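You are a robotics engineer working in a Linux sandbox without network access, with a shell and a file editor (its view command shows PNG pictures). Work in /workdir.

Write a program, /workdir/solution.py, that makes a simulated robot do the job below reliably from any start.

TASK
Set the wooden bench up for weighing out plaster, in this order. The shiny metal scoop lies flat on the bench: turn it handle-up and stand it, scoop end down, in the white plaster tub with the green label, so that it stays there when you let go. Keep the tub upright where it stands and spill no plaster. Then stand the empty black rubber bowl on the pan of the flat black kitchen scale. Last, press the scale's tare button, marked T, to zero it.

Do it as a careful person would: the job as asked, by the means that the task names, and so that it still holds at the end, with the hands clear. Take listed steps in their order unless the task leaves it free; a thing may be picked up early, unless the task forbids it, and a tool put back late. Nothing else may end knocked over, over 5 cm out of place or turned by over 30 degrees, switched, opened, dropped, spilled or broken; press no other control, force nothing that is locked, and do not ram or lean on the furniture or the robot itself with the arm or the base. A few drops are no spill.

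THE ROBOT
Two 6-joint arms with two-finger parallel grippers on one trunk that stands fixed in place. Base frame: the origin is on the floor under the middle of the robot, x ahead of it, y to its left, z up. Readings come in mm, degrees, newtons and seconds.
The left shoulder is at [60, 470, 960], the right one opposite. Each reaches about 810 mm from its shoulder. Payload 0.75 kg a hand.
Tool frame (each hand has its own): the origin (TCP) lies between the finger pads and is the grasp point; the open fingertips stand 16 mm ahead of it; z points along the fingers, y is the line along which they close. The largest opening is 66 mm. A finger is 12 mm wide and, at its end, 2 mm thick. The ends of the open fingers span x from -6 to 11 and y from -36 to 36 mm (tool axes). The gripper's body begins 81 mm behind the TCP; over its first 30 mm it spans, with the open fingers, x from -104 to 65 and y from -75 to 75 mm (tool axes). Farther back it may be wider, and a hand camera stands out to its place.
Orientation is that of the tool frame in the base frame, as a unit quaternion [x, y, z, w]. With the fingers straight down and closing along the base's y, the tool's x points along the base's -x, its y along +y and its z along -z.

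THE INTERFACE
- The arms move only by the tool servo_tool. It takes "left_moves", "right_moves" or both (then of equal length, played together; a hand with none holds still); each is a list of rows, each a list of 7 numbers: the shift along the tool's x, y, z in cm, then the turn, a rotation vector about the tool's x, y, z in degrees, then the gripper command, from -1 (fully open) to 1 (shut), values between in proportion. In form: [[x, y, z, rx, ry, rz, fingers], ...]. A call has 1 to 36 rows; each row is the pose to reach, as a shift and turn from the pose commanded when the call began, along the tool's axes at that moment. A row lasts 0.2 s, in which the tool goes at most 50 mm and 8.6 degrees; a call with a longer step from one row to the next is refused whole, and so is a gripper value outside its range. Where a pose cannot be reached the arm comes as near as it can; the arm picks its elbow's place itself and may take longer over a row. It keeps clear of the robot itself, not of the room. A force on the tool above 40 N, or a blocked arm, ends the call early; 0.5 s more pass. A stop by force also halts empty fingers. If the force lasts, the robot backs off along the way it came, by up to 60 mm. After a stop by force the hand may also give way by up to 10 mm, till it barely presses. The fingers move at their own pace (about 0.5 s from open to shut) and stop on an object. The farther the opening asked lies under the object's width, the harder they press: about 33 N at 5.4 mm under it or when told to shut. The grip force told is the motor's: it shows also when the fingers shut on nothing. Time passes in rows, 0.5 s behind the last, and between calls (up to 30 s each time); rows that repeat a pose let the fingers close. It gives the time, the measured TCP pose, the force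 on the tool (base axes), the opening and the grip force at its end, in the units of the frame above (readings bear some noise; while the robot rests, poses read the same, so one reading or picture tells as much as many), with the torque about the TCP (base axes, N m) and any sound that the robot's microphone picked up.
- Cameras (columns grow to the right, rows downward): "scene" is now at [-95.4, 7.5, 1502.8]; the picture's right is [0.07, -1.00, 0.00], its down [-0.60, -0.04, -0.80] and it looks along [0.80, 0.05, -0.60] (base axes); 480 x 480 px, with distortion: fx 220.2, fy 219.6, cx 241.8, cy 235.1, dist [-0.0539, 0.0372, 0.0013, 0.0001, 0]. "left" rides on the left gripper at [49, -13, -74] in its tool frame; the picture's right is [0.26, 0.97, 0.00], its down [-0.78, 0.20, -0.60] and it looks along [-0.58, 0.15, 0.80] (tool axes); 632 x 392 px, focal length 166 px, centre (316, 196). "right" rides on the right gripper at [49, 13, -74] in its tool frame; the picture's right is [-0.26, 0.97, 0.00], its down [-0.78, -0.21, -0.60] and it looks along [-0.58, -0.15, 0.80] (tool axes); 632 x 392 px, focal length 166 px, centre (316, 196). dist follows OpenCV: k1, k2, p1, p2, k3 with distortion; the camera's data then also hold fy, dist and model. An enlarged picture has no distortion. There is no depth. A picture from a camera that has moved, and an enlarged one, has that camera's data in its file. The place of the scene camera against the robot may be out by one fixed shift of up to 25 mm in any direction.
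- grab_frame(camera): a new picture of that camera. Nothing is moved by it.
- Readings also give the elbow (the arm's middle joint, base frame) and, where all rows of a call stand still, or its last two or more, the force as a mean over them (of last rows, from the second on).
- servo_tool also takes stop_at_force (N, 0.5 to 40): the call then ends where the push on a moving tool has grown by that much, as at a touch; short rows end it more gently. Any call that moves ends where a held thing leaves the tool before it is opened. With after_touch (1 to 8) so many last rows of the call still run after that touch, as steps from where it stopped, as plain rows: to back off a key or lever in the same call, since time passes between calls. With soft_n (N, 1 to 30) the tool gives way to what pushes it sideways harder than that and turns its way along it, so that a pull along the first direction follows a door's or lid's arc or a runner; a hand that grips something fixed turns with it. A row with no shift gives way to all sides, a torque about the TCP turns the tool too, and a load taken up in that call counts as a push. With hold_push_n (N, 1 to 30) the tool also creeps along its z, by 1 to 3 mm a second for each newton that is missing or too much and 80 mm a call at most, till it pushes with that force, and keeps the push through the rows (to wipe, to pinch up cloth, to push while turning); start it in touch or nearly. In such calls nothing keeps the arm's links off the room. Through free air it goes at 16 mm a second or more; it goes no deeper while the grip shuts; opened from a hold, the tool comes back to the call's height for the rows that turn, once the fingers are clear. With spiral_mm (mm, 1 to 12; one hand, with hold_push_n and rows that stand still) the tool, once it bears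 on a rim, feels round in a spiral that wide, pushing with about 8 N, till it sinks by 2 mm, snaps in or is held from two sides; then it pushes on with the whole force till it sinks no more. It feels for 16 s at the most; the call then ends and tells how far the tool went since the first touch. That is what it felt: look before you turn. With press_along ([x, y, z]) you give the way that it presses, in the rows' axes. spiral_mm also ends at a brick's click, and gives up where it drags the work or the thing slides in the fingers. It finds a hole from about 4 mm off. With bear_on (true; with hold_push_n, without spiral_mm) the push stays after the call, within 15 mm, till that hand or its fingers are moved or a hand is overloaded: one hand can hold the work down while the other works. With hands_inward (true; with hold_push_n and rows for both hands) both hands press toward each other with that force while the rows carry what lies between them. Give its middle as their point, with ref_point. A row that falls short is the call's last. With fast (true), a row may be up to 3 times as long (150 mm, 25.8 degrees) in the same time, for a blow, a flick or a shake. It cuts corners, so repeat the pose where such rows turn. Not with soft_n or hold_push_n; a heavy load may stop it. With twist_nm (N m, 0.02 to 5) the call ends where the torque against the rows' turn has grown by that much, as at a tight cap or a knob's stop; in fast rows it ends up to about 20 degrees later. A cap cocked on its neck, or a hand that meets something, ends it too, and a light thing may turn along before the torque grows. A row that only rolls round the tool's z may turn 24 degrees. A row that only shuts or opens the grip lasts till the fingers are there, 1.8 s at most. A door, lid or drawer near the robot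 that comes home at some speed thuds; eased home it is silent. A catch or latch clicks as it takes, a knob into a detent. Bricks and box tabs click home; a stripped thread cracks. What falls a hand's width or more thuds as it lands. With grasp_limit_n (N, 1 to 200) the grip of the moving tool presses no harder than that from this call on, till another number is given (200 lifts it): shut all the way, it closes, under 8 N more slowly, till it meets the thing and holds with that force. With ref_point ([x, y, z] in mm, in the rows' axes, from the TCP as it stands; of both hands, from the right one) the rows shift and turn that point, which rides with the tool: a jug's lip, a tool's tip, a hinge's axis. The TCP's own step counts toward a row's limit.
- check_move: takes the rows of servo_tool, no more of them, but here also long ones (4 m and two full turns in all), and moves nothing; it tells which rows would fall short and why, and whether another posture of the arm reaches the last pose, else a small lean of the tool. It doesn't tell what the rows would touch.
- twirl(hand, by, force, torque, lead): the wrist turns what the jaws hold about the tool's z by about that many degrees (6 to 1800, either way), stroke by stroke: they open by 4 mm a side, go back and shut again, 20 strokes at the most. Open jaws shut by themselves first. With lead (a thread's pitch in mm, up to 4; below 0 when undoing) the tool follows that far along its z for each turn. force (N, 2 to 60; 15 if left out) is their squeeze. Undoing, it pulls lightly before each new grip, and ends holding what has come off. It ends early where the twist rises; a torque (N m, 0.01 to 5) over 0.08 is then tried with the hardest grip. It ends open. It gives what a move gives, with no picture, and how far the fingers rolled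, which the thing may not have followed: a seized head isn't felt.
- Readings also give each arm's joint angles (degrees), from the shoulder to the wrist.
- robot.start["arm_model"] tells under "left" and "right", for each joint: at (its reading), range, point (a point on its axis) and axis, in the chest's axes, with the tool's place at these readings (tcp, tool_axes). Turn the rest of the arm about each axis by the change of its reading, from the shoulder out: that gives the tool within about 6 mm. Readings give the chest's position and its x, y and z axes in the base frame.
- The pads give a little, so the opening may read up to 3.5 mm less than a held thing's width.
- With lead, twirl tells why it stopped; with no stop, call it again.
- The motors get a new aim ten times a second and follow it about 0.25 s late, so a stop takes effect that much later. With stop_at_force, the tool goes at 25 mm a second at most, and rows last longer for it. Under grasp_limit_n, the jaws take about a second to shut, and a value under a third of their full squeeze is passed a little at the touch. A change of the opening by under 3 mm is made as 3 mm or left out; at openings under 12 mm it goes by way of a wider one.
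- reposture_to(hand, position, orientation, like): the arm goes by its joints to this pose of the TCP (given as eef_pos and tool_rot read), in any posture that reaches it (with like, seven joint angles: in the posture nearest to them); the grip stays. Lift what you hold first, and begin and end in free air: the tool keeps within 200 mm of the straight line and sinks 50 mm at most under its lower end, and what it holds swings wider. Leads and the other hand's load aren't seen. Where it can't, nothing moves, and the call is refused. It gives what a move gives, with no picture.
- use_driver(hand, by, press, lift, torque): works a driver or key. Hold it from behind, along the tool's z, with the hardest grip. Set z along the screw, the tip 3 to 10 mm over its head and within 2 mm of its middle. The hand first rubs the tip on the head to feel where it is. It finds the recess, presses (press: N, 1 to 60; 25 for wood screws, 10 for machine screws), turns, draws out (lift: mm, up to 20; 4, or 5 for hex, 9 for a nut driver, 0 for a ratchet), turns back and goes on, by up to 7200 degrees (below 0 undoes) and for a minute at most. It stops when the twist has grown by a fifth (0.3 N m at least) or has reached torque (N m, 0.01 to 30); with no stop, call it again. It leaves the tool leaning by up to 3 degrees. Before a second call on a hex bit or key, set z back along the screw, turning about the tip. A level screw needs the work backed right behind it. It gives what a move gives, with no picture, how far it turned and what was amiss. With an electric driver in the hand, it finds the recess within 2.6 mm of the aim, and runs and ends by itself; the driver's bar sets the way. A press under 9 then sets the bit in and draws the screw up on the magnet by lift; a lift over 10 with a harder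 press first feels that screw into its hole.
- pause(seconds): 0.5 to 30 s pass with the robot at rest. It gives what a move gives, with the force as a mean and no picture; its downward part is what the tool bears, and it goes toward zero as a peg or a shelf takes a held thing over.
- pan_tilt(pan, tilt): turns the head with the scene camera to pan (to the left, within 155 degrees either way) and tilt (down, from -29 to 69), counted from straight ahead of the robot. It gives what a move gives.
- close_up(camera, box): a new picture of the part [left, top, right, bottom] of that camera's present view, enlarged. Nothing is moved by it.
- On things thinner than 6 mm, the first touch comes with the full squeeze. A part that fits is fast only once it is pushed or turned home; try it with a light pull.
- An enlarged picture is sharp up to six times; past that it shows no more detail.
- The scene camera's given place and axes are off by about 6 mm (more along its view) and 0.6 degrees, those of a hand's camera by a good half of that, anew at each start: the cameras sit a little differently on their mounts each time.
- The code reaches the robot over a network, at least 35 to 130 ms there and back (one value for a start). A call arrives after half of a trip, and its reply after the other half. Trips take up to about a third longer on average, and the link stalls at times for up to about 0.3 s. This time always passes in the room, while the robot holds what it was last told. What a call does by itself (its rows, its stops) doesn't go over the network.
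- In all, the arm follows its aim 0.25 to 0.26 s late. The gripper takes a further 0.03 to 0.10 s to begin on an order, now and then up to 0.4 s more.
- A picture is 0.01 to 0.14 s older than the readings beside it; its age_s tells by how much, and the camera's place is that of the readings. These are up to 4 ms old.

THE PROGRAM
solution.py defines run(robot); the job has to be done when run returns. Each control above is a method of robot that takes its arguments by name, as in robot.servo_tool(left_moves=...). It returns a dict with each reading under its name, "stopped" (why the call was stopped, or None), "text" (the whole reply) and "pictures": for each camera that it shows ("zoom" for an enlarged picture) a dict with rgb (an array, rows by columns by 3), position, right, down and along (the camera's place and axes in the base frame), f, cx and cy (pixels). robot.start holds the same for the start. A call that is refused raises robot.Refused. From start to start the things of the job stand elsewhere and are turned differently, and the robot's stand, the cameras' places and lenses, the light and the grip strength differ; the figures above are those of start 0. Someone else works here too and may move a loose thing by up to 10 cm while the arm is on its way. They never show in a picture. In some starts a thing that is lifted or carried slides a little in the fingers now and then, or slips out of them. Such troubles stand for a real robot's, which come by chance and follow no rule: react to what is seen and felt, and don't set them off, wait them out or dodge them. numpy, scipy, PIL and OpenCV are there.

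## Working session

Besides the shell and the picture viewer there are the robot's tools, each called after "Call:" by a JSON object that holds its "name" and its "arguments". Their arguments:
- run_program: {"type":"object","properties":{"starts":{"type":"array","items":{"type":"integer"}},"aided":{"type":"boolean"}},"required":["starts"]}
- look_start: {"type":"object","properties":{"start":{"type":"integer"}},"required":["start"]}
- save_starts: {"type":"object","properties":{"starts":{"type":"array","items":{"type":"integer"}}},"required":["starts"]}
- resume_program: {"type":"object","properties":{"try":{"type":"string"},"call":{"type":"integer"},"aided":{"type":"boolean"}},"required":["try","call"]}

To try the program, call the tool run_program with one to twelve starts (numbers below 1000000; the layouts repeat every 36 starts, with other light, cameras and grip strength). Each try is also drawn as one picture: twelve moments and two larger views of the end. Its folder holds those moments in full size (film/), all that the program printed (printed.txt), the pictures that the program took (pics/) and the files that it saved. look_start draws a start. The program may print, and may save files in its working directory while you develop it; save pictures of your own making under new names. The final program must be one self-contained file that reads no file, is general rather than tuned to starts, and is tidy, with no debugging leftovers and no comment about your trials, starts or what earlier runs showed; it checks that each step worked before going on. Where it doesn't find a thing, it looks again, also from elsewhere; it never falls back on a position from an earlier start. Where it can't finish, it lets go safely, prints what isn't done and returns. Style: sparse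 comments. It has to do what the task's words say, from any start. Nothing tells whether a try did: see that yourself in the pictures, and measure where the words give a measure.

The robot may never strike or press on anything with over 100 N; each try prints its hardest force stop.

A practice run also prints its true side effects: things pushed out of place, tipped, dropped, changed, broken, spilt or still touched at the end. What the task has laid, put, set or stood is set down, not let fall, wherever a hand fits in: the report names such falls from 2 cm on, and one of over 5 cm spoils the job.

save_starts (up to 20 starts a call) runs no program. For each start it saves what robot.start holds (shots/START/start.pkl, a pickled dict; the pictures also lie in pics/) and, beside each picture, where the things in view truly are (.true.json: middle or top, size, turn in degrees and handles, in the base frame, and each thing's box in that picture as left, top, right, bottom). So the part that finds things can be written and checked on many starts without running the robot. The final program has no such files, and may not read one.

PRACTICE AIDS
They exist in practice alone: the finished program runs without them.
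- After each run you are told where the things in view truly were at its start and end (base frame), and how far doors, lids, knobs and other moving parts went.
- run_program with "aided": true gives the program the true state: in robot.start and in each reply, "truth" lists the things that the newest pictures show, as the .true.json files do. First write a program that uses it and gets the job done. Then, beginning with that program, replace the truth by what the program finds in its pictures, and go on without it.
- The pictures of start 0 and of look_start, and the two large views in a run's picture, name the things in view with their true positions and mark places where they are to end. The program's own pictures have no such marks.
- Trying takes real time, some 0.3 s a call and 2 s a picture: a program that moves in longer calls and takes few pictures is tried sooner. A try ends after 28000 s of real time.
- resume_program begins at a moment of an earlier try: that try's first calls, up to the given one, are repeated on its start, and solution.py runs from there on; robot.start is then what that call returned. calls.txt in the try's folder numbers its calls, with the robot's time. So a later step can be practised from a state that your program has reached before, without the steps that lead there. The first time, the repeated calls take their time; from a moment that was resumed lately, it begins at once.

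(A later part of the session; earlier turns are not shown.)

Call:
{"name": "run_program", "arguments": {"starts": [73,78,79,84,86,90,93,94,95,96,98,99], "aided": true}}

```text
start 73: the program ran to its end; ended at 182 s after 116 calls; force stops 0; side effects: none; picture: runs/031_start73/film.png
truly, at the start (base frame, mm): flour scoop middle [529.0, 300.0, 901.0], turned -146.0 degrees; plaster tub middle [612.0, 102.0, 930.0], turned 119.0 degrees; rubber bowl middle [612.0, -90.0, 910.0], turned -50.0 degrees; kitchen scale pan top [578.0, -280.0, 898.0], turned -90.0 degrees; kitchen scale tare button middle [474.0, -335.0, 899.0], slid to -0.0 (shut 0.0, open 2.0); kitchen scale middle [560.0, -280.0, 889.0], turned -90.0 degrees
truly, at the end (base frame, mm): flour scoop middle [590.0, 123.0, 983.0], turned 131.0 degrees; plaster tub middle [612.0, 102.0, 930.0], turned 119.0 degrees; rubber bowl middle [572.0, -297.0, 928.0], turned -125.0 degrees; kitchen scale tare button middle [474.0, -335.0, 899.0], slid to -0.0 (shut 0.0, open 2.0)
truly, parts that move: kitchen scale tare button slides from 0 (shut) to 2 (open) mm: -0 at the start, -0 to 1.5 on the way, -0 at the end; cordless driver chuck turns from 0 (shut) to 360 (open) degrees: -0 at the start, -0 to -0 on the way, -0 at the end; cordless driver trigger slides from 0 (shut) to 8 (open) mm: -0 at the start, -0 to -0 on the way, -0 at the end; cordless driver direction switch turns from 0 (shut) to 90 (open) degrees: 0 at the start, 0 to 0 on the way, 0 at the end; laser measure key slides from 0 (shut) to 4 (open) mm: -0 at the start, -0 to -0 on the way, -0 at the end
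Done.
calls 116 pics 38 clock 164.6 cpu 20

start 78: the program ran to its end; ended at 182 s after 116 calls; force stops 0; side effects: none; picture: runs/031_start78/film.png
truly, at the start (base frame, mm): flour scoop middle [503.0, 308.0, 901.0], turned -73.0 degrees; plaster tub middle [634.0, 106.0, 930.0], turned 15.0 degrees; rubber bowl middle [593.0, -72.0, 910.0], turned -168.0 degrees; kitchen scale pan top [578.0, -280.0, 898.0], turned -90.0 degrees; kitchen scale middle [560.0, -280.0, 889.0], turned -90.0 degrees
truly, at the end (base frame, mm): flour scoop middle [625.0, 136.0, 984.0], turned 116.0 degrees; plaster tub middle [634.0, 107.0, 930.0], turned 14.0 degrees; rubber bowl middle [587.0, -273.0, 928.0], turned 155.0 degrees; kitchen scale tare button middle [474.0, -335.0, 899.0], slid to -0.0 (shut 0.0, open 2.0)
truly, parts that move: kitchen scale tare button slides from 0 (shut) to 2 (open) mm: -0 at the start, -0 to 1 on the way, -0 at the end; laser measure key slides from 0 (shut) to 4 (open) mm: -0 at the start, -0 to -0 on the way, -0 at the end; cordless driver chuck turns from 0 (shut) to 360 (open) degrees: -0 at the start, -0 to -0 on the way, -0 at the end; cordless driver trigger slides from 0 (shut) to 8 (open) mm: -0 at the start, -0 to -0 on the way, -0 at the end; cordless driver direction switch turns from 0 (shut) to 90 (open) degrees: 0 at the start, 0 to 0 on the way, 0 at the end
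Done.
calls 116 pics 39 clock 165.1 cpu 21

start 79: the program ran to its end; ended at 304 s after 174 calls; force stops 0; side effects: none; picture: runs/031_start79/film.png
truly, at the start (base frame, mm): flour scoop middle [598.0, 343.0, 901.0], turned 166.0 degrees; plaster tub middle [530.0, 177.0, 930.0], turned 90.0 degrees; rubber bowl middle [595.0, 17.0, 910.0], turned -71.0 degrees; kitchen scale pan top [578.0, -180.0, 898.0], turned -90.0 degrees; kitchen scale tare button middle [474.0, -235.0, 899.0], slid to -0.0 (shut 0.0, open 2.0); kitchen scale middle [560.0, -180.0, 889.0], turned -90.0 degrees
truly, at the end (base frame, mm): flour scoop middle [512.0, 200.0, 981.0], turned 119.0 degrees; plaster tub middle [529.0, 178.0, 930.0], turned 90.0 degrees; rubber bowl middle [566.0, -184.0, 928.0], turned -102.0 degrees; kitchen scale tare button middle [474.0, -235.0, 899.0], slid to -0.0 (shut 0.0, open 2.0)
truly, parts that move: kitchen scale tare button slides from 0 (shut) to 2 (open) mm: -0 at the start, -0 to 1.8 on the way, -0 at the end; cordless driver chuck turns from 0 (shut) to 360 (open) degrees: -0 at the start, -0 to -0 on the way, -0 at the end; cordless driver trigger slides from 0 (shut) to 8 (open) mm: -0 at the start, -0 to -0 on the way, -0 at the end; cordless driver direction switch turns from 0 (shut) to 90 (open) degrees: 0 at the start, 0 to 0 on the way, 0 at the end; laser measure key slides from 0 (shut) to 4 (open) mm: -0 at the start, -0 to -0 on the way, -0 at the end
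   NOTE 31 travel<line_up<stand_scoop ['stopped in row 11 (left hand): the held thing left the tool; the commanded pose is now the measured one']
Trouble: the left hand has lost its hold.
Trouble: the scoop does not stand in the tub.
Done.
calls 174 pics 59 clock 286.1 cpu 33

start 84: the program ran to its end; ended at 329 s after 197 calls; force stops 0; side effects: none; picture: runs/031_start84/film.png
truly, at the start (base frame, mm): flour scoop middle [612.0, 239.0, 901.0], turned -1.0 degrees; plaster tub middle [641.0, 90.0, 930.0], turned -130.0 degrees; rubber bowl middle [563.0, -107.0, 910.0], turned 78.0 degrees; kitchen scale pan top [578.0, -280.0, 898.0], turned -90.0 degrees; kitchen scale middle [560.0, -280.0, 889.0], turned -90.0 degrees
truly, at the end (base frame, mm): flour scoop middle [621.0, 111.0, 984.0], turned 137.0 degrees; plaster tub middle [641.0, 91.0, 930.0], turned -130.0 degrees; rubber bowl middle [598.0, -279.0, 928.0], turned 79.0 degrees; kitchen scale pan top [578.0, -280.0, 898.0], turned -90.0 degrees; kitchen scale tare button middle [474.0, -335.0, 899.0], slid to -0.0 (shut 0.0, open 2.0)
truly, parts that move: kitchen scale tare button slides from 0 (shut) to 2 (open) mm: -0 at the start, -0 to 1.4 on the way, -0 at the end; laser measure key slides from 0 (shut) to 4 (open) mm: -0 at the start, -0 to -0 on the way, -0 at the end; cordless driver chuck turns from 0 (shut) to 360 (open) degrees: -0 at the start, -0 to -0 on the way, -0 at the end; cordless driver trigger slides from 0 (shut) to 8 (open) mm: -0 at the start, -0 to -0 on the way, -0 at the end; cordless driver direction switch turns from 0 (shut) to 90 (open) degrees: 0 at the start, 0 to 0 on the way, 0 at the end; fourth hinge screw slides from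 0 (shut) to 10 (open) mm: 0 at the start, 0 to 0 on the way, 0 at the end; third hinge screw slides from 0 (shut) to 10 (open) mm: 0 at the start, 0 to 0 on the way, 0 at the end; third rail dowel slides from 0 (shut) to 14 (open) mm: 0 at the start, 0 to 0 on the way, 0 at the end
Done.
calls 197 pics 62 clock 312.2 cpu 38

start 86: the program ran to its end; ended at 180 s after 110 calls; force stops 0; side effects: none; picture: runs/031_start86/film.png
truly, at the start (base frame, mm): flour scoop middle [561.0, 365.0, 901.0], turned -123.0 degrees; plaster tub middle [515.0, 93.0, 930.0], turned -76.0 degrees; rubber bowl middle [587.0, -78.0, 910.0], turned -166.0 degrees; kitchen scale pan top [578.0, -280.0, 898.0], turned -90.0 degrees; kitchen scale tare button middle [474.0, -335.0, 899.0], slid to -0.0 (shut 0.0, open 2.0); kitchen scale middle [560.0, -280.0, 889.0], turned -90.0 degrees
truly, at the end (base frame, mm): flour scoop middle [499.0, 119.0, 984.0], turned 115.0 degrees; plaster tub middle [515.0, 93.0, 930.0], turned -76.0 degrees; rubber bowl middle [593.0, -284.0, 928.0], turned -166.0 degrees; kitchen scale tare button middle [474.0, -335.0, 899.0], slid to -0.0 (shut 0.0, open 2.0)
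truly, parts that move: kitchen scale tare button slides from 0 (shut) to 2 (open) mm: -0 at the start, -0 to 1.4 on the way, -0 at the end; laser measure key slides from 0 (shut) to 4 (open) mm: -0 at the start, -0 to -0 on the way, -0 at the end; cordless driver chuck turns from 0 (shut) to 360 (open) degrees: -0 at the start, -0 to -0 on the way, -0 at the end; cordless driver trigger slides from 0 (shut) to 8 (open) mm: -0 at the start, -0 to -0 on the way, -0 at the end; cordless driver direction switch turns from 0 (shut) to 90 (open) degrees: 0 at the start, 0 to 0 on the way, 0 at the end
Done.
calls 110 pics 38 clock 160.2 cpu 21

start 90: the program ran to its end; ended at 232 s after 143 calls; force stops 0; side effects: none; picture: runs/031_start90/film.png
truly, at the start (base frame, mm): flour scoop middle [609.0, 322.0, 901.0], turned -98.0 degrees; plaster tub middle [625.0, 96.0, 930.0], turned -168.0 degrees; rubber bowl middle [595.0, -99.0, 910.0], turned 62.0 degrees; kitchen scale pan top [578.0, -280.0, 898.0], turned -90.0 degrees; kitchen scale tare button middle [474.0, -335.0, 899.0], slid to -0.0 (shut 0.0, open 2.0); kitchen scale middle [560.0, -280.0, 889.0], turned -90.0 degrees
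truly, at the end (base frame, mm): flour scoop middle [606.0, 120.0, 985.0], turned 128.0 degrees; plaster tub middle [625.0, 96.0, 930.0], turned -168.0 degrees; rubber bowl middle [574.0, -277.0, 928.0], turned 94.0 degrees; kitchen scale tare button middle [474.0, -335.0, 899.0], slid to -0.0 (shut 0.0, open 2.0)
truly, parts that move: kitchen scale tare button slides from 0 (shut) to 2 (open) mm: -0 at the start, -0 to 2 on the way, -0 at the end; laser measure key slides from 0 (shut) to 4 (open) mm: -0 at the start, -0 to -0 on the way, -0 at the end; cordless driver chuck turns from 0 (shut) to 360 (open) degrees: -0 at the start, -0 to -0 on the way, -0 at the end; cordless driver trigger slides from 0 (shut) to 8 (open) mm: -0 at the start, -0 to -0 on the way, -0 at the end; fourth hinge screw slides from 0 (shut) to 10 (open) mm: 0 at the start, 0 to 0 on the way, 0 at the end; third hinge screw slides from 0 (shut) to 10 (open) mm: 0 at the start, 0 to 0 on the way, 0 at the end; cordless driver direction switch turns from 0 (shut) to 90 (open) degrees: 0 at the start, 0 to 0 on the way, 0 at the end; second hinge screw slides from 0 (shut) to 10 (open) mm: 0 at the start, 0 to 0 on the way, 0 at the end
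Done.
calls 143 pics 47 clock 212.6 cpu 27

start 93: the program ran to its end; ended at 275 s after 164 calls; force stops 0; side effects: powder was pushed out of place; picture: runs/031_start93/film.png
truly, at the start (base frame, mm): flour scoop middle [531.0, 319.0, 901.0], turned 81.0 degrees; plaster tub middle [622.0, 106.0, 930.0], turned 20.0 degrees; rubber bowl middle [679.0, -93.0, 910.0], turned 11.0 degrees; kitchen scale pan top [634.0, -280.0, 898.0], turned -90.0 degrees; kitchen scale middle [616.0, -280.0, 889.0], turned -90.0 degrees
truly, at the end (base frame, mm): flour scoop middle [556.0, 119.0, 984.0], turned 124.0 degrees; plaster tub middle [571.0, 94.0, 930.0], turned -6.0 degrees; rubber bowl middle [627.0, -270.0, 928.0], turned -44.0 degrees; kitchen scale tare button middle [530.0, -335.0, 899.0], slid to -0.0 (shut 0.0, open 2.0)
truly, parts that move: kitchen scale tare button slides from 0 (shut) to 2 (open) mm: -0 at the start, -0 to 2 on the way, -0 at the end; cordless driver chuck turns from 0 (shut) to 360 (open) degrees: -0 at the start, -0 to -0 on the way, -0 at the end; cordless driver trigger slides from 0 (shut) to 8 (open) mm: -0 at the start, -0 to -0 on the way, -0 at the end; cordless driver direction switch turns from 0 (shut) to 90 (open) degrees: 0 at the start, 0 to 0 on the way, 0 at the end; laser measure key slides from 0 (shut) to 4 (open) mm: -0 at the start, -0 to -0 on the way, -0 at the end
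Trouble: the scoop is not seen over the tub.
Done.
calls 164 pics 56 clock 254.5 cpu 30

start 94: the program ran to its end; ended at 1075 s after 424 calls; force stops 0; side effects: none; picture: runs/031_start94/film.png
truly, at the start (base frame, mm): flour scoop middle [661.0, 253.0, 901.0], turned -168.0 degrees; plaster tub middle [525.0, 95.0, 930.0], turned -105.0 degrees; rubber bowl middle [563.0, -74.0, 910.0], turned 147.0 degrees; kitchen scale pan top [578.0, -280.0, 898.0], turned -90.0 degrees; kitchen scale tare button middle [474.0, -335.0, 899.0], slid to -0.0 (shut 0.0, open 2.0); kitchen scale middle [560.0, -280.0, 889.0], turned -90.0 degrees
truly, at the end (base frame, mm): flour scoop middle [513.0, 121.0, 979.0], turned 116.0 degrees; plaster tub middle [525.0, 96.0, 930.0], turned -105.0 degrees; rubber bowl middle [567.0, -77.0, 910.0], turned 151.0 degrees; kitchen scale pan top [578.0, -280.0, 898.0], turned -90.0 degrees
truly, parts that move: kitchen scale tare button slides from 0 (shut) to 2 (open) mm: -0 at the start, -0 to -0 on the way, -0 at the end; laser measure key slides from 0 (shut) to 4 (open) mm: -0 at the start, -0 to -0 on the way, -0 at the end; cordless driver chuck turns from 0 (shut) to 360 (open) degrees: -0 at the start, -0 to -0 on the way, -0 at the end; cordless driver trigger slides from 0 (shut) to 8 (open) mm: -0 at the start, -0 to -0 on the way, -0 at the end; cordless driver direction switch turns from 0 (shut) to 90 (open) degrees: 0 at the start, 0 to 0 on the way, 0 at the end
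Trouble: the scoop does not stand in the tub.
Trouble: the right hand does not see the scoop.
Trouble: the right hand does not see the scoop.
Trouble: the scoop has moved.
Trouble: the right hand does not see the scoop.
Trouble: the scoop has moved.
Trouble: the right hand does not see the scoop.
Trouble: the right hand does not see the scoop.
Trouble: the right hand does not see the scoop.
Trouble: the scoop has moved.
Trouble: the right hand does not see the scoop.
Trouble: the scoop has moved.
Trouble: the scoop has moved.
Trouble: the scoop has moved.
Trouble: the scoop has moved.
Trouble: the scoop has moved.
Not done: stand the scoop in the tub; stand the bowl on the scale; tare the scale.
calls 424 pics 158 clock 1064.5 cpu 195

start 95: the program ran to its end; ended at 724 s after 282 calls; force stops 0; side effects: none; picture: runs/031_start95/film.png
truly, at the start (base frame, mm): flour scoop middle [657.0, 302.0, 901.0], turned 172.0 degrees; plaster tub middle [532.0, 143.0, 930.0], turned 160.0 degrees; rubber bowl middle [556.0, -20.0, 910.0], turned -2.0 degrees; kitchen scale pan top [578.0, -180.0, 898.0], turned -90.0 degrees; kitchen scale tare button middle [474.0, -235.0, 899.0], slid to -0.0 (shut 0.0, open 2.0); kitchen scale middle [560.0, -180.0, 889.0], turned -90.0 degrees
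truly, at the end (base frame, mm): flour scoop middle [513.0, 166.0, 984.0], turned 133.0 degrees; plaster tub middle [532.0, 143.0, 930.0], turned 160.0 degrees; rubber bowl middle [556.0, -20.0, 910.0], turned -2.0 degrees; kitchen scale pan top [578.0, -180.0, 898.0], turned -90.0 degrees
truly, parts that move: kitchen scale tare button slides from 0 (shut) to 2 (open) mm: -0 at the start, -0 to -0 on the way, -0 at the end; laser measure key slides from 0 (shut) to 4 (open) mm: -0 at the start, -0 to -0 on the way, -0 at the end; cordless driver chuck turns from 0 (shut) to 360 (open) degrees: -0 at the start, -0 to -0 on the way, -0 at the end; cordless driver trigger slides from 0 (shut) to 8 (open) mm: -0 at the start, -0 to -0 on the way, -0 at the end; cordless driver direction switch turns from 0 (shut) to 90 (open) degrees: 0 at the start, 0 to 0 on the way, 0 at the end
Trouble: the scoop does not stand in the tub.
Trouble: the right hand does not see the scoop.
Trouble: the right hand does not see the scoop.
Trouble: the right hand does not see the scoop.
Trouble: the right hand does not see the scoop.
Trouble: the right hand does not see the scoop.
Trouble: the right hand does not see the scoop.
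Trouble: the right hand does not see the scoop.
Trouble: the right hand does not see the scoop.
Trouble: the right hand does not see the scoop.
Trouble: the right hand does not see the scoop.
Trouble: the right hand does not see the scoop.
Trouble: the right hand does not see the scoop.
Trouble: the right hand does not see the scoop.
Trouble: the right hand does not see the scoop.
Trouble: the right hand does not see the scoop.
Not done: stand the scoop in the tub; stand the bowl on the scale; tare the scale.
calls 282 pics 123 clock 713.9 cpu 147

start 96: the program ran to its end; ended at 200 s after 120 calls; force stops 0; side effects: none; picture: runs/031_start96/film.png
truly, at the start (base frame, mm): flour scoop middle [595.0, 194.0, 901.0], turned -151.0 degrees; plaster tub middle [579.0, 8.0, 930.0], turned -87.0 degrees; rubber bowl middle [613.0, -210.0, 910.0], turned 0.0 degrees; kitchen scale pan top [578.0, -380.0, 898.0], turned -90.0 degrees; kitchen scale tare button middle [474.0, -435.0, 899.0], slid to -0.0 (shut 0.0, open 2.0); kitchen scale middle [560.0, -380.0, 889.0], turned -90.0 degrees
truly, at the end (base frame, mm): flour scoop middle [564.0, 32.0, 982.0], turned 126.0 degrees; plaster tub middle [579.0, 8.0, 930.0], turned -87.0 degrees; rubber bowl middle [574.0, -378.0, 928.0], turned 56.0 degrees; kitchen scale tare button middle [474.0, -435.0, 899.0], slid to -0.0 (shut 0.0, open 2.0)
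truly, parts that move: kitchen scale tare button slides from 0 (shut) to 2 (open) mm: -0 at the start, -0 to 1.4 on the way, -0 at the end; cordless driver chuck turns from 0 (shut) to 360 (open) degrees: -0 at the start, -0 to -0 on the way, -0 at the end; cordless driver trigger slides from 0 (shut) to 8 (open) mm: -0 at the start, -0 to -0 on the way, -0 at the end; cordless driver direction switch turns from 0 (shut) to 90 (open) degrees: 0 at the start, 0 to 0 on the way, 0 at the end; laser measure key slides from 0 (shut) to 4 (open) mm: -0 at the start, -0 to -0 on the way, -0 at the end
Trouble: the bowl has moved.
Done.
calls 120 pics 44 clock 183.3 cpu 25

start 98: the program ran to its end; ended at 190 s after 111 calls; force stops 0; side effects: none; picture: runs/031_start98/film.png
truly, at the start (base frame, mm): flour scoop middle [644.0, 416.0, 901.0], turned 72.0 degrees; plaster tub middle [643.0, 171.0, 930.0], turned 40.0 degrees; rubber bowl middle [566.0, -2.0, 910.0], turned -74.0 degrees; kitchen scale pan top [628.0, -180.0, 898.0], turned -90.0 degrees; kitchen scale middle [610.0, -180.0, 889.0], turned -90.0 degrees
truly, at the end (base frame, mm): flour scoop middle [614.0, 179.0, 984.0], turned 161.0 degrees; plaster tub middle [643.0, 171.0, 930.0], turned 40.0 degrees; rubber bowl middle [635.0, -174.0, 928.0], turned -95.0 degrees; kitchen scale tare button middle [524.0, -235.0, 899.0], slid to -0.0 (shut 0.0, open 2.0)
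truly, parts that move: kitchen scale tare button slides from 0 (shut) to 2 (open) mm: -0 at the start, -0 to 1.4 on the way, -0 at the end; cordless driver chuck turns from 0 (shut) to 360 (open) degrees: -0 at the start, -0 to -0 on the way, -0 at the end; cordless driver trigger slides from 0 (shut) to 8 (open) mm: -0 at the start, -0 to -0 on the way, -0 at the end; third hinge screw slides from 0 (shut) to 10 (open) mm: 0 at the start, 0 to 0 on the way, 0 at the end; fourth hinge screw slides from 0 (shut) to 10 (open) mm: 0 at the start, 0 to 0 on the way, 0 at the end; second hinge screw slides from 0 (shut) to 10 (open) mm: 0 at the start, 0 to 0 on the way, 0 at the end; cordless driver direction switch turns from 0 (shut) to 90 (open) degrees: 0 at the start, 0 to 0 on the way, 0 at the end; laser measure key slides from 0 (shut) to 4 (open) mm: -0 at the start, -0 to -0 on the way, -0 at the end
Done.
calls 111 pics 38 clock 171.7 cpu 22

start 99: the program ran to its end; ended at 177 s after 109 calls; force stops 0; side effects: none; picture: runs/031_start99/film.png
truly, at the start (base frame, mm): flour scoop middle [560.0, 278.0, 901.0], turned -124.0 degrees; plaster tub middle [540.0, 86.0, 930.0], turned 0.0 degrees; rubber bowl middle [586.0, -58.0, 910.0], turned -4.0 degrees; kitchen scale pan top [578.0, -230.0, 898.0], turned -90.0 degrees; kitchen scale tare button middle [474.0, -285.0, 899.0], slid to -0.0 (shut 0.0, open 2.0); kitchen scale middle [560.0, -230.0, 889.0], turned -90.0 degrees
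truly, at the end (base frame, mm): flour scoop middle [545.0, 115.0, 984.0], turned 83.0 degrees; plaster tub middle [541.0, 86.0, 930.0], turned 0.0 degrees; rubber bowl middle [574.0, -225.0, 928.0], turned -1.0 degrees; kitchen scale tare button middle [474.0, -285.0, 899.0], slid to -0.0 (shut 0.0, open 2.0)
truly, parts that move: kitchen scale tare button slides from 0 (shut) to 2 (open) mm: -0 at the start, -0 to 2 on the way, -0 at the end; laser measure key slides from 0 (shut) to 4 (open) mm: -0 at the start, -0 to -0 on the way, -0 at the end; cordless driver chuck turns from 0 (shut) to 360 (open) degrees: -0 at the start, -0 to -0 on the way, -0 at the end; cordless driver trigger slides from 0 (shut) to 8 (open) mm: -0 at the start, -0 to -0 on the way, -0 at the end; cordless driver direction switch turns from 0 (shut) to 90 (open) degrees: 0 at the start, 0 to 0 on the way, 0 at the end
Done.
calls 109 pics 39 clock 161.5 cpu 21
```

```bash
cd /workdir/dev; sed -e 's/ q \[.*\]//' -e 's/\.0\([],]\)/\1/g' -e 's/  */ /g' -e 's/ bowl (.*//' ../runs/031_start93/log.txt | grep -v "fit .*search" | cut -c1-210 | sed -n 1,130p
```

```text
1 1.6 reposture<park<steps_done left [ 250.7 638.2 1150.6] w 66.1 F [2.8, 0.1, 8.3] 
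2 4.1 reposture<park<steps_done right [ 253.4 -642.8 1144.4] w 66.1 F [10.2, -8.1, 12] 
4 None pic 0 survey<steps_done scoop ([531, 319, 901], 81, 0, [[540, 384, 905]]) tub ([622, 106, 930], 20, 0, None)
5 None pic 1 survey<steps_done scoop ([531, 319, 901], 81, 0, [[540, 384, 905]]) tub ([622, 106, 930], 20, 0, None)
6 None pic 2 search_scene:scale<survey:scale<steps_done scoop ([531, 319, 901], 81, 0, [[540, 384, 905]]) tub ([622, 106, 930], 20, 0, None)
7 None pic 3 search_scene:tub<survey:tub<steps_done scoop ([531, 319, 901], 81, 0, [[540, 384, 905]]) tub ([622, 106, 930], 20, 0, None)
8 None pic 4 search_scene:bowl<survey:bowl<steps_done scoop ([531, 319, 901], 81, 0, [[540, 384, 905]]) tub ([622, 106, 930], 20, 0, None)
9 None pic 5 search_scene:scoop<survey:scoop<steps_done scoop ([531, 319, 901], 81, 0, [[540, 384, 905]]) tub ([622, 106, 930], 20, 0, None)
10 17.4 travel<look_at_scale<stand_scoop right [ 533.1 -356. 1022.9] w 66.1 F [-22.1, -5.2, -6.3] 
12 None pic 6 close_look:scale<look_at_scale<stand_scoop scoop ([531, 319, 901], 81, 0, [[540, 384, 905]]) tub ([622, 106, 930], 20, 0, None)
 fit 25 close_look:scale<look_at_scale<stand_scoop SCALE 0.86 [ 608.5 -270.1 890.7] d [ 4.3 30.1 10.7] [ 0.7 -0.8 2.7]
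 fit 26 close_look:scale<look_at_scale<stand_scoop SCALE 0.86 [ 608.5 -270.1 890.8] d [ 4.2 30. 10.8] [ 0.7 -0.8 2.7]
13 25.1 travel<__init__<stand_scoop right [ 554.4 -126.7 1107.7] w 66.1 F [23.4, 7.1, 3.8] 
14 None pic 7 __init__<stand_scoop scoop ([531, 319, 901], 81, 0, [[540, 384, 905]]) tub ([622, 106, 930], 20, 0, None)
15 None pic 8 __init__<stand_scoop scoop ([531, 319, 901], 81, 0, [[540, 384, 905]]) tub ([622, 106, 930], 20, 0, None)
17 None pic 9 views<__init__<stand_scoop scoop ([531, 319, 901], 81, 0, [[540, 384, 905]]) tub ([622, 106, 930], 20, 0, None)
 fit 27 views<__init__<stand_scoop TUB 0.78 [613.2 80.9 880. ] d [0.2 0.3 0. ] [0. 0. 0.]
18 None pic 10 views<__init__<stand_scoop scoop ([531, 319, 901], 81, 0, [[540, 384, 905]]) tub ([622, 106, 930], 20, 0, None)
 fit 28 views<__init__<stand_scoop TUB 0.68 [633.4 97.3 893. ] d [ 16.2 -13.3 13. ] [ 0.8 -2.3 0. ]
19 33.1 travel<take:scoop<take_scoop left [527.1 318.2 988.6] w 66.1 F [-14.4, 2.8, -1.9] 
21 None pic 11 close_look:scoop<take:scoop<take_scoop scoop ([531, 319, 901], 81, 0, [[540, 384, 905]]) tub ([622, 106, 930], 20, 0, None)
 fit 29 close_look:scoop<take:scoop<take_scoop SCOOP 0.67 [538.2 382.2 907.1] d [-1.1 3.2 2.1] [7.2 0.7 3.4]
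 fit 30 close_look:scoop<take:scoop<take_scoop SCOOP 0.67 [538.1 382.2 907.2] d [-1.1 3.2 2.2] [7.7 0.7 3.4]
22 36.4 reach<take:scoop<take_scoop left [538.7 379.3 952. ] w 50.1 F [2.6, 0.5, 4.8] 
24 None pic 12 close_look:scoop<take:scoop<take_scoop scoop ([531, 319, 901], 81, 0, [[540, 384, 905]]) tub ([622, 106, 930], 20, 0, None)
 fit 31 close_look:scoop<take:scoop<take_scoop SCOOP 0.67 [537.7 384. 905.3] d [-0.4 1.8 0.3] [ 1.4 -0. 0.6]
 fit 32 close_look:scoop<take:scoop<take_scoop SCOOP 0.67 [537.7 384. 905.2] d [-0.4 1.9 0.2] [1.9 0. 0.6]
25 39.4 reach<take:scoop<take_scoop left [534.3 364.6 902.5] w 50.1 F [4.5, 0.3, 6.2] 
26 41.1 fingers<take:scoop<take_scoop left [533.8 363.8 902.2] w 15.7 F [7, 0.8, 8.8] 
27 42.9 take:scoop<take_scoop<stand_scoop left [533.5 369.6 949.1] w 15.1 F [-2.7, -0.4, -10] 
29 None pic 13 take_scoop<stand_scoop scoop ([530, 326, 937], 82, 21, [[537, 385, 964]]) tub ([622, 106, 930], 20, 0, None)
 fit 33 take_scoop<stand_scoop SCOOP 0.52 [534.8 384.6 954. ] d [-2.2 -6.7 -0.9] [ 2.4 -4.7 -0.8]
30 51.8 travel<line_up<stand_scoop left [ 588.8 153. 1195.4] w 11.5 F [-19.4, 8.3, -9.4] 
31 54.6 travel<line_up<stand_scoop left [ 609.8 118.8 1160.1] w 11.5 F [-21.6, 9.5, -9.7] 
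33 None pic 14 views<held_scoop<line_up scoop ([621, 100, 1122], 118, 131, [[599, 142, 1167]]) tub ([622, 106, 930], 20, 0, None)
 fit 34 views<held_scoop<line_up TUB 0.78 [613.1 80.9 880. ] d [-0.1 -0.1 0. ] [0. 0. 0.]
34 None pic 15 views<held_scoop<line_up scoop ([621, 100, 1122], 118, 131, [[599, 142, 1167]]) tub ([622, 106, 930], 20, 0, None)
 fit 35 views<held_scoop<line_up TUB 0.68 [634.1 97.6 892.9] d [ 0.7 0.3 -0.1] [ 0. -0.6 -0. ]
 fit 36 held_scoop<line_up<stand_scoop SCOOP_ALOFT 0.69 [ 594.9 144.5 1168.8] d [-13.7 21.5 -6.3] [ 19.3 -34.7 4.2]
35 59.2 reach<line_up<stand_scoop left [ 549.9 135.6 1125.8] w 11.5 F [-15.1, 9, -8.5] 
36 60.9 reach<line_up<stand_scoop left [ 555.3 130.6 1098.8] w 11.5 F [8.9, -3.2, 5] 
37 62.7 reach<line_up<stand_scoop left [ 552.7 131.6 1106.3] w 11.5 F [19.5, -7.7, 4.9] 
39 None pic 16 views<held_scoop<line_up scoop ([548, 134, 1060], 79, 99, [[550, 151, 1123]]) tub ([572, 94, 930], -6, 0, None)
 fit 37 views<held_scoop<line_up TUB 0.73 [564.2 69.3 880. ] d [-48.9 -11.5 0. ] [0. 0. 0.]
40 None pic 17 views<held_scoop<line_up scoop ([548, 134, 1060], 79, 99, [[549, 151, 1123]]) tub ([572, 94, 930], -6, 0, None)
 fit 38 views<held_scoop<line_up TUB 0.57 [585.2 86.8 889.6] d [-48.9 -10.7 -3.3] [ 0.7 -0.2 0. ]
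 fit 39 held_scoop<line_up<stand_scoop SCOOP_ALOFT 0.41 [ 579. 165.3 1129.1] d [28.4 14.5 0.7] [-14.2 -1.2 -0.6]
 fit 40 held_scoop<line_up<stand_scoop SCOOP_ALOFT 0.27 [ 543.1 172.3 1145.1] d [-5.6 14.7 24.9] [ 5.2 -16.7 1.1]
 fit 41 held_scoop<line_up<stand_scoop SCOOP_ALOFT 0.43 [ 574.9 149.9 1138.5] d [21.9 8.2 4.9] [ -9.7 -13.7 -1.6]
 fit 42 held_scoop<line_up<stand_scoop SCOOP_ALOFT 0.28 [ 544.7 183.8 1141.7] d [-2.8 22.6 31.6] [ 0.4 -1.4 -1.1]
41 72.9 travel<put_down<let_go left [ 525.9 331.7 1013.9] w 11.2 F [4.6, 0.4, 4.8] 
42 75.5 travel<put_down<let_go left [540.5 358.3 925.8] w 10.6 F [-16.8, -2, 1.8] 
43 76.5 reach<put_down<let_go left [543.1 358.8 925.7] w 10.6 F [-17.1, 0.1, 13.4] 
44 77.5 reach<put_down<let_go left [543.4 358.8 925.8] w 10.6 F [-17.9, -0.3, 15.6] 
45 78.5 reach<put_down<let_go left [543.6 358.8 925.8] w 10.6 F [-18.4, -2.5, 17.8] 
46 79.6 feel<put_down<let_go left [541.8 358.5 925.3] w 10.6 F [-5.2, -1.6, 9.2] 
47 80.8 feel<put_down<let_go left [542.8 358.9 925.1] w 10.6 F [-7.3, 1.6, 15] 
48 83.0 fingers<put_down<let_go left [542.8 358.7 925.5] w 49.8 F [0.9, 0.3, -0.1] 
49 84.9 withdraw<put_down<let_go left [536.6 389.7 988.4] w 49.8 F [-0.8, -1.3, -8.3] 
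50 91.7 travel<park<steps_done left [ 249.5 639.8 1150.7] w 49.8 F [8.2, 6.3, 7.9] 
51 99.2 travel<park<steps_done right [ 249.7 -639.5 1153. ] w 66.1 F [9.1, -7.7, 7.7] 
52 100.2 travel<park<steps_done right [ 248.9 -640.4 1150.4] w 66.1 F [-1.7, 3, -1.8] 
53 None pic 18 survey<steps_done scoop ([543, 314, 901], 91, 0, [[541, 380, 905]]) tub ([571, 94, 930], -6, 0, None)
54 None pic 19 search_scene:scale<survey:scale<steps_done scoop ([543, 314, 901], 91, 0, [[541, 380, 905]]) tub ([571, 94, 930], -6, 0, None)
55 None pic 20 search_scene:tub<survey:tub<steps_done scoop ([543, 314, 901], 91, 0, [[541, 380, 905]]) tub ([571, 94, 930], -6, 0, None)
56 None pic 21 search_scene:bowl<survey:bowl<steps_done scoop ([543, 314, 901], 91, 0, [[541, 380, 905]]) tub ([571, 94, 930], -6, 0, None)
57 None pic 22 search_scene:scoop<survey:scoop<steps_done scoop ([543, 314, 901], 91, 0, [[541, 380, 905]]) tub ([571, 94, 930], -6, 0, None)
58 113.5 travel<__init__<stand_scoop right [ 503.1 -135.4 1112.3] w 66.1 F [-11.9, -5.3, -1.8] 
59 114.2 travel<__init__<stand_scoop right [ 503.2 -135.2 1112.4] w 66.1 F [-10.4, -5.9, -0.6] 
60 None pic 23 __init__<stand_scoop scoop ([543, 314, 901], 91, 0, [[541, 380, 905]]) tub ([571, 94, 930], -6, 0, None)
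61 None pic 24 __init__<stand_scoop scoop ([543, 314, 901], 91, 0, [[541, 380, 905]]) tub ([571, 94, 930], -6, 0, None)
63 None pic 25 views<__init__<stand_scoop scoop ([543, 314, 901], 91, 0, [[541, 380, 905]]) tub ([571, 94, 930], -6, 0, None)
 fit 68 views<__init__<stand_scoop TUB 0.81 [562.5 69.4 880. ] d [0. 0.2 0. ] [0. 0. 0.]
64 None pic 26 views<__init__<stand_scoop scoop ([543, 314, 901], 91, 0, [[541, 380, 905]]) tub ([571, 94, 930], -6, 0, None)
 fit 69 views<__init__<stand_scoop TUB 0.67 [583.7 84.3 891.3] d [ 18. -18.1 11.3] [ 0.6 -2.7 0. ]
65 122.4 travel<take:scoop<take_scoop left [536.6 319.3 989.1] w 65.8 F [-17, 3.5, -3.3] 
67 None pic 27 close_look:scoop<take:scoop<take_scoop scoop ([543, 314, 901], 91, 0, [[541, 380, 905]]) tub ([571, 94, 930], -6, 0, None)
 fit 70 close_look:scoop<take:scoop<take_scoop SCOOP 0.66 [539.7 378.4 907.1] d [-0.6 -1.2 2.1] [ 4.6 -0.1 4. ]
 fit 71 close_look:scoop<take:scoop<take_scoop SCOOP 0.66 [539.7 378.4 907. ] d [-0.6 -1.1 2. ] [ 4.7 -0.1 4. ]
68 125.5 reach<take:scoop<take_scoop left [541. 372.8 953. ] w 49.8 F [4.5, -0.6, 6.5] 
70 None pic 28 close_look:scoop<take:scoop<take_scoop scoop ([543, 314, 901], 91, 0, [[541, 380, 905]]) tub ([571, 94, 930], -6, 0, None)
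 fit 72 close_look:scoop<take:scoop<take_scoop SCOOP 0.65 [538.7 379. 905.8] d [-1. 0.6 0.8] [0.8 0.2 0.8]
 fit 73 close_look:scoop<take:scoop<take_scoop SCOOP 0.65 [538.8 378.9 905.9] d [-1. 0.6 0.9] [1. 0.2 0.8]
71 128.5 reach<take:scoop<take_scoop left [540. 356.4 902.1] w 49.8 F [4.5, 1, 6.6] 
72 129.8 fingers<take:scoop<take_scoop left [539. 355.7 900.8] w 16.0 F [-11.1, 2.8, 2.8] 
73 131.6 take:scoop<take_scoop<stand_scoop left [538.3 362.5 946.4] w 16.0 F [-1.7, -0.2, -10.3] 
75 None pic 29 take_scoop<stand_scoop scoop ([542, 321, 947], 90, 0, [[541, 386, 951]]) tub ([571, 94, 930], -6, 0, None)
 fit 74 take_scoop<stand_scoop SCOOP 0.63 [537.2 382.5 952.3] d [-1. -1.8 0.5] [ 0.2 -0.6 -0.2]
76 140.5 travel<line_up<stand_scoop left [ 521.3 157.3 1169.2] w 16.0 F [-14.2, 7.6, -6.6] 
77 143.8 travel<line_up<stand_scoop left [ 561. 108.8 1156.9] w 16.0 F [-14.1, 7.8, -4] 
79 None pic 30 views<held_scoop<line_up scoop ([565, 105, 1118], 122, 98, [[560, 116, 1183]]) tub ([571, 94, 930], -6, 0, None)
 fit 75 views<held_scoop<line_up TUB 0.78 [562.5 69.4 880. ] d [0. 0. 0.] [0. 0. 0.]
80 None pic 31 views<held_scoop<line_up scoop ([565, 105, 1118], 122, 98, [[560, 116, 1183]]) tub ([571, 94, 930], -6, 0, None)
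 fit 76 views<held_scoop<line_up TUB 0.71 [584. 84.5 891.1] d [ 0.3 0.2 -0.2] [ 0.3 -0.4 -0. ]
 fit 77 held_scoop<line_up<stand_scoop SCOOP_ALOFT 0.77 [ 556.2 125.5 1177.4] d [-2.6 10. 1.6] [ 6.9 -2.4 -0. ]
81 146.8 reach<line_up<stand_scoop left [ 560.9 100.1 1144.6] w 14.3 F [-20.1, 7.7, -8] 
83 None pic 32 views<held_scoop<line_up scoop ([561, 99, 1105], 84, 95, [[561, 109, 1170]]) tub ([571, 94, 930], -6, 0, None)
 fit 78 views<held_scoop<line_up TUB 0.75 [562.8 69.4 880. ] d [0.3 0. 0. ] [0. 0. 0.]
84 None pic 33 views<held_scoop<line_up scoop ([561, 99, 1106], 84, 95, [[561, 109, 1170]]) tub ([571, 94, 930], -6, 0, None)
 fit 79 views<held_scoop<line_up TUB 0.67 [584.2 84.7 891.1] d [0.2 0.3 0. ] [0.1 0.1 0. ]
 fit 80 held_scoop<line_up<stand_scoop SCOOP_ALOFT 0.74 [ 555.3 117.9 1165.4] d [-2.9 1.5 -1.4] [5.3 0.7 2.7]
85 149.8 reach<line_up<stand_scoop left [ 562.6 98.6 1145.8] w 14.3 F [-20.2, 7.5, -7.4] 
87 None pic 34 views<held_scoop<line_up scoop ([565, 98, 1107], 117, 95, [[562, 108, 1172]]) tub ([571, 94, 930], -6, 0, None)
 fit 81 views<held_scoop<line_up TUB 0.76 [562.7 69.4 880. ] d [-0.2 -0. 0. ] [0. 0. 0.]
88 None pic 35 views<held_scoop<line_up scoop ([565, 98, 1107], 117, 95, [[562, 108, 1172]]) tub ([571, 94, 930], -6, 0, None)
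 fit 82 views<held_scoop<line_up TUB 0.68 [584.1 84.4 891.2] d [-0.1 -0.4 0.1] [-0.2 0. 0. ]
 fit 83 held_scoop<line_up<stand_scoop SCOOP_ALOFT 0.75 [ 557.4 117.4 1166.1] d [ 0.2 0.9 -0.5] [ 0.9 -0.4 0.7]
89 152.5 reach<lower_scoop<stand_scoop left [ 563.5 97.8 1137.6] w 14.3 F [-0.3, -0.5, 3.5] 
90 153.9 feel<lower_scoop<stand_scoop left [ 563.6 97.9 1125.4] w 14.3 F [5.1, -1.4, 6.2] 
91 155.2 feel<lower_scoop<stand_scoop left [ 563.5 98.2 1114.5] w 14.3 F [4.6, -1, 6.4] 
92 156.6 feel<lower_scoop<stand_scoop left [ 563.2 98.5 1101.8] w 14.3 F [4, -2.1, 5.5] 
93 157.9 feel<lower_scoop<stand_scoop left [ 563.6 98.5 1089.3] w 14.3 F [3.8, -1.1, 5.1] 
94 159.3 feel<lower_scoop<stand_scoop left [ 563.6 98.3 1078.3] w 14.3 F [3.8, -1.6, 5.3] 
95 160.6 feel<lower_scoop<stand_scoop left [ 563.8 98.5 1065.5] w 14.3 F [4.1, -1.6, 4.6] 
96 162.0 feel<lower_scoop<stand_scoop left [ 563.2 99. 1053.3] w 14.3 F [3.7, -0.8, 5] 
97 163.1 feel<lower_scoop<stand_scoop left [ 564. 98.7 1046.9] w 14.3 F [5.1, -1.2, 6] 
98 164.3 feel<lower_scoop<stand_scoop left [ 564.1 98.8 1042. ] w 14.3 F [3.5, -1.8, 5.6] 
99 165.4 feel<lower_scoop<stand_scoop left [ 565. 98.7 1038.6] w 14.3 F [3.9, -1.1, 6.1] 
100 166.6 feel<lower_scoop<stand_scoop left [ 564.6 98.8 1033.6] w 14.3 F [4.6, -0.4, 6.8] 
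101 167.7 feel<lower_scoop<stand_scoop left [ 564.6 98.7 1031.1] w 14.3 F [3.6, -0.6, 8.2] 
102 168.9 feel<lower_scoop<stand_scoop left [ 564.7 98.8 1031. ] w 14.3 F [4.1, -2.5, 10.5] 
103 171.1 fingers<lower_scoop<stand_scoop left [ 564.9 98.6 1031.7] w 30.5 F [6.1, -2.1, 0.6] 
104 172.8 fingers<lower_scoop<stand_scoop left [ 565. 98.6 1031.9] w 66.1 F [-1.7, -0.1, 0.4] 
105 175.2 lower_scoop<stand_scoop left [ 538.5 181.1 1075.5] w 66.1 F [17.2, -5.9, -1.4] 
106 182.8 travel<park<stand_scoop left [ 251.6 641. 1150.9] w 66.1 F [1.7, 0.2, -6.1] 
107 183.7 travel<park<stand_scoop left [ 250.4 641.3 1151.8] w 66.1 F [4.2, 1.4, -4.2] 
109 None pic 36 views<scoop_stands<stand_scoop scoop ([556, 119, 985], 125, 109, [[543, 142, 1045]]) tub ([571, 94, 930], -6, 0, None)
 fit 84 views<scoop_stands<stand_scoop TUB 0.76 [562.8 70.1 880. ] d [0.1 0.7 0. ] [0. 0. 0.]
110 None pic 37 views<scoop_stands<stand_scoop scoop ([556, 119, 985], 125, 109, [[543, 142, 1045]]) tub ([571, 94, 930], -6, 0, None)
 fit 85 views<scoop_stands<stand_scoop TUB 0.62 [584.5 84.8 891.3] d [0.4 0.4 0.1] [ 0. -0.1 0. ]
```

View /workdir/runs/031_start93/film.png

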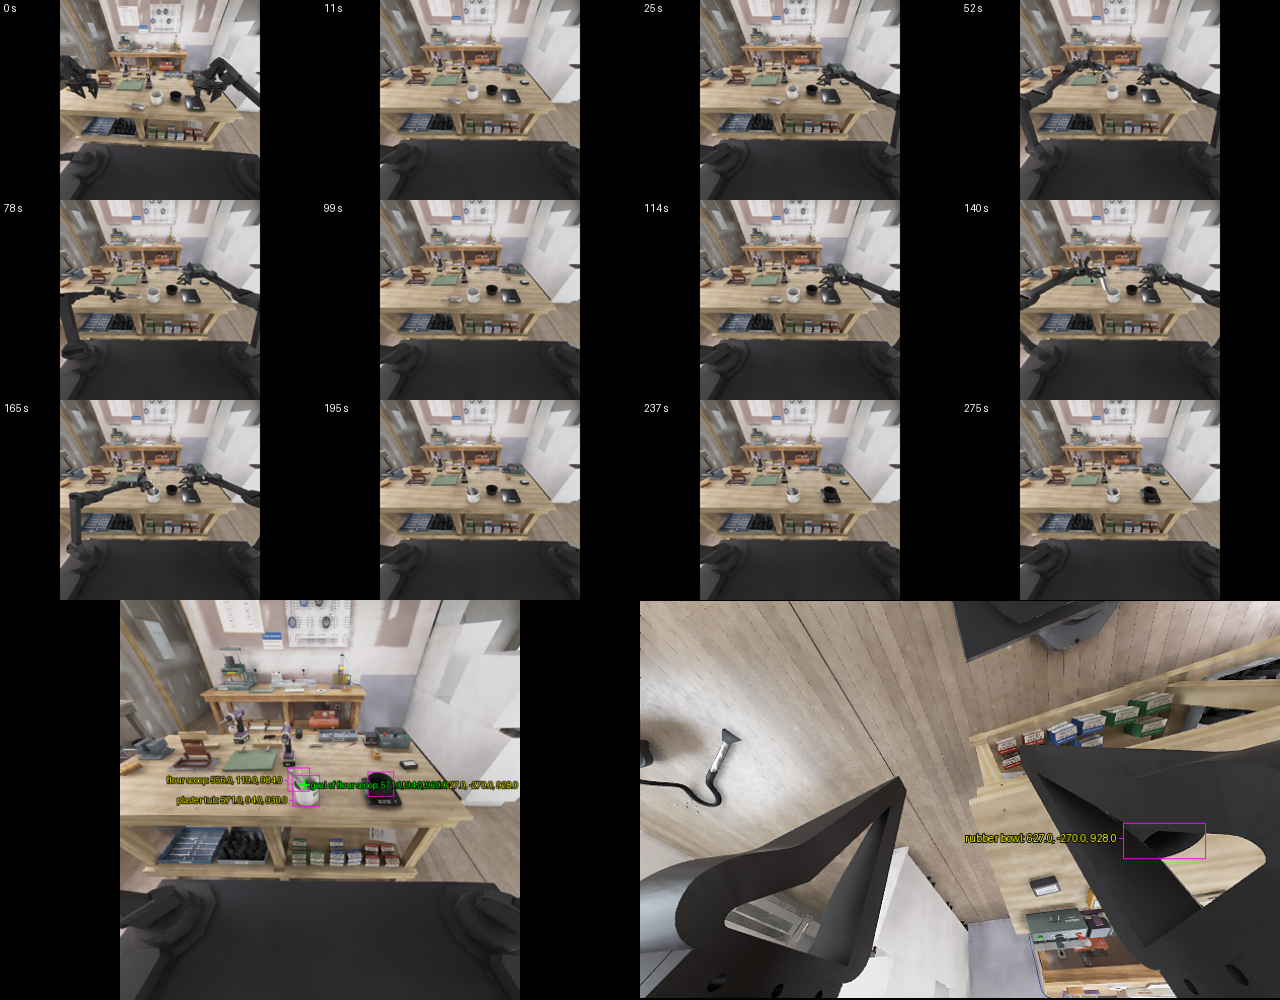

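```bash
cd /workdir/dev; grep -E "^(2[5-7]|3[0-7]) " ../runs/031_start93/log.txt | grep -v " pic " | cut -c1-220; awk '$1>=30 && $1<=38' ../runs/031_start93/lag.txt; cat sf.py | head -30
```

```text
25 39.4 reach<take:scoop<take_scoop left [534.3 364.6 902.5] w 50.1 F [4.5, 0.3, 6.2] q [4.4, 30.1, 0.0, 79.2, 21.1, 73.1, 79.3] 
26 41.1 fingers<take:scoop<take_scoop left [533.8 363.8 902.2] w 15.7 F [7.0, 0.8, 8.8] q [4.5, 30.1, 0.0, 79.3, 21.1, 73.0, 79.5] 
27 42.9 take:scoop<take_scoop<stand_scoop left [533.5 369.6 949.1] w 15.1 F [-2.7, -0.4, -10.0] q [4.0, 27.5, 0.0, 74.3, 20.1, 80.5, 81.8] 
30 51.8 travel<line_up<stand_scoop left [ 588.8  153.  1195.4] w 11.5 F [-19.4, 8.3, -9.4] q [20.5, 20.4, 0.0, 60.7, 50.1, 46.9, -40.6] 
31 54.6 travel<line_up<stand_scoop left [ 609.8  118.8 1160.1] w 11.5 F [-21.6, 9.5, -9.7] q [23.1, 27.0, 0.0, 58.4, 54.2, 41.5, -58.3] 
35 59.2 reach<line_up<stand_scoop left [ 549.9  135.6 1125.8] w 11.5 F [-15.1, 9.0, -8.5] q [25.2, 42.7, 0.0, 18.3, 28.0, 93.1, -43.3] 
36 60.9 reach<line_up<stand_scoop left [ 555.3  130.6 1098.8] w 11.5 F [8.9, -3.2, 5.0] q [25.3, 44.8, 0.0, 19.7, 28.5, 92.2, -43.2] 
37 62.7 reach<line_up<stand_scoop left [ 552.7  131.6 1106.3] w 11.5 F [19.5, -7.7, 4.9] q [25.3, 44.3, 0.0, 19.0, 28.5, 92.9, -42.9] 
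31.00 0.00 1.00 1.00 -3.90 38.80 62.90 -20.10 80.60 -81.80 -23.01 38.06 47.01 -54.48 41.64 58.23 -23.16 37.68 46.22 -54.78 41.39 58.43 -23.10 38.30 47.10 -54.20 41.50 58.30 0.00 1.00 0.00 0.00 0.00 1.00 -21.60 9.50 -9.70
35.00 0.00 1.00 1.00 -23.10 38.30 47.00 -54.20 41.50 58.30 -25.34 55.47 8.07 -28.36 92.40 43.04 -25.45 52.32 8.07 -28.16 92.23 43.43 -25.20 54.00 7.00 -28.00 93.10 43.30 0.00 0.00 0.00 1.00 1.00 1.00 -15.10 9.00 -8.50
36.00 0.00 1.00 1.00 -25.20 54.00 7.00 -28.00 93.10 43.30 -25.34 55.47 8.07 -28.36 92.40 43.04 -25.50 54.97 8.17 -28.66 92.15 42.87 -25.30 56.10 8.40 -28.50 92.20 43.20 0.00 1.00 1.00 0.00 0.00 0.00 8.90 -3.20 5.00
37.00 0.00 1.00 1.00 -25.30 56.10 8.40 -28.50 92.20 43.20 -25.34 55.47 8.07 -28.36 92.40 43.04 -25.50 52.64 8.07 -28.66 92.33 43.01 -25.30 55.60 7.70 -28.50 92.90 42.90 0.00 0.00 0.00 0.00 1.00 0.00 19.50 -7.70 4.90
# sf.py cols size crop run:fit,fit ...   (fit "n" suffix: newness map)
exec(open('/workdir/dev/lib.py').read())
cols,S,crop=int(sys.argv[1]),int(sys.argv[2]),float(sys.argv[3]); ims=[]
for a in sys.argv[4:]:
    rn,fs=a.split(':'); REC,FITS=load2(rn)
    for f in fs.split(','):
        if f[0]=='p':
            ims.append(draw(mk(pic2(REC,int(f[1:]))),[],f'{rn} {f}',None,S)); continue
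        F=FITS[int(f.rstrip('n'))]
        for v in views2(REC,F):
            look=globals()[F['look']]; p=Pose(*F['pose']); img=shade(v)
            lab=f"{rn} {f} {F['look']} {F['score']:.2f} ({v.contrast(look,p,0.4)[0]:.2f})"
            ims.append(draw(v,[(look,p,(0,255,0))],lab,crop or None,S,img))
            if f.endswith('n'):
                ims.append(draw(v,[(look,p,(0,255,0))],lab,crop or None,S,np.dstack([(v.maps['sharp'][...,2]*120).astype(np.uint8)]*3)))
sheet(ims,cols)
```

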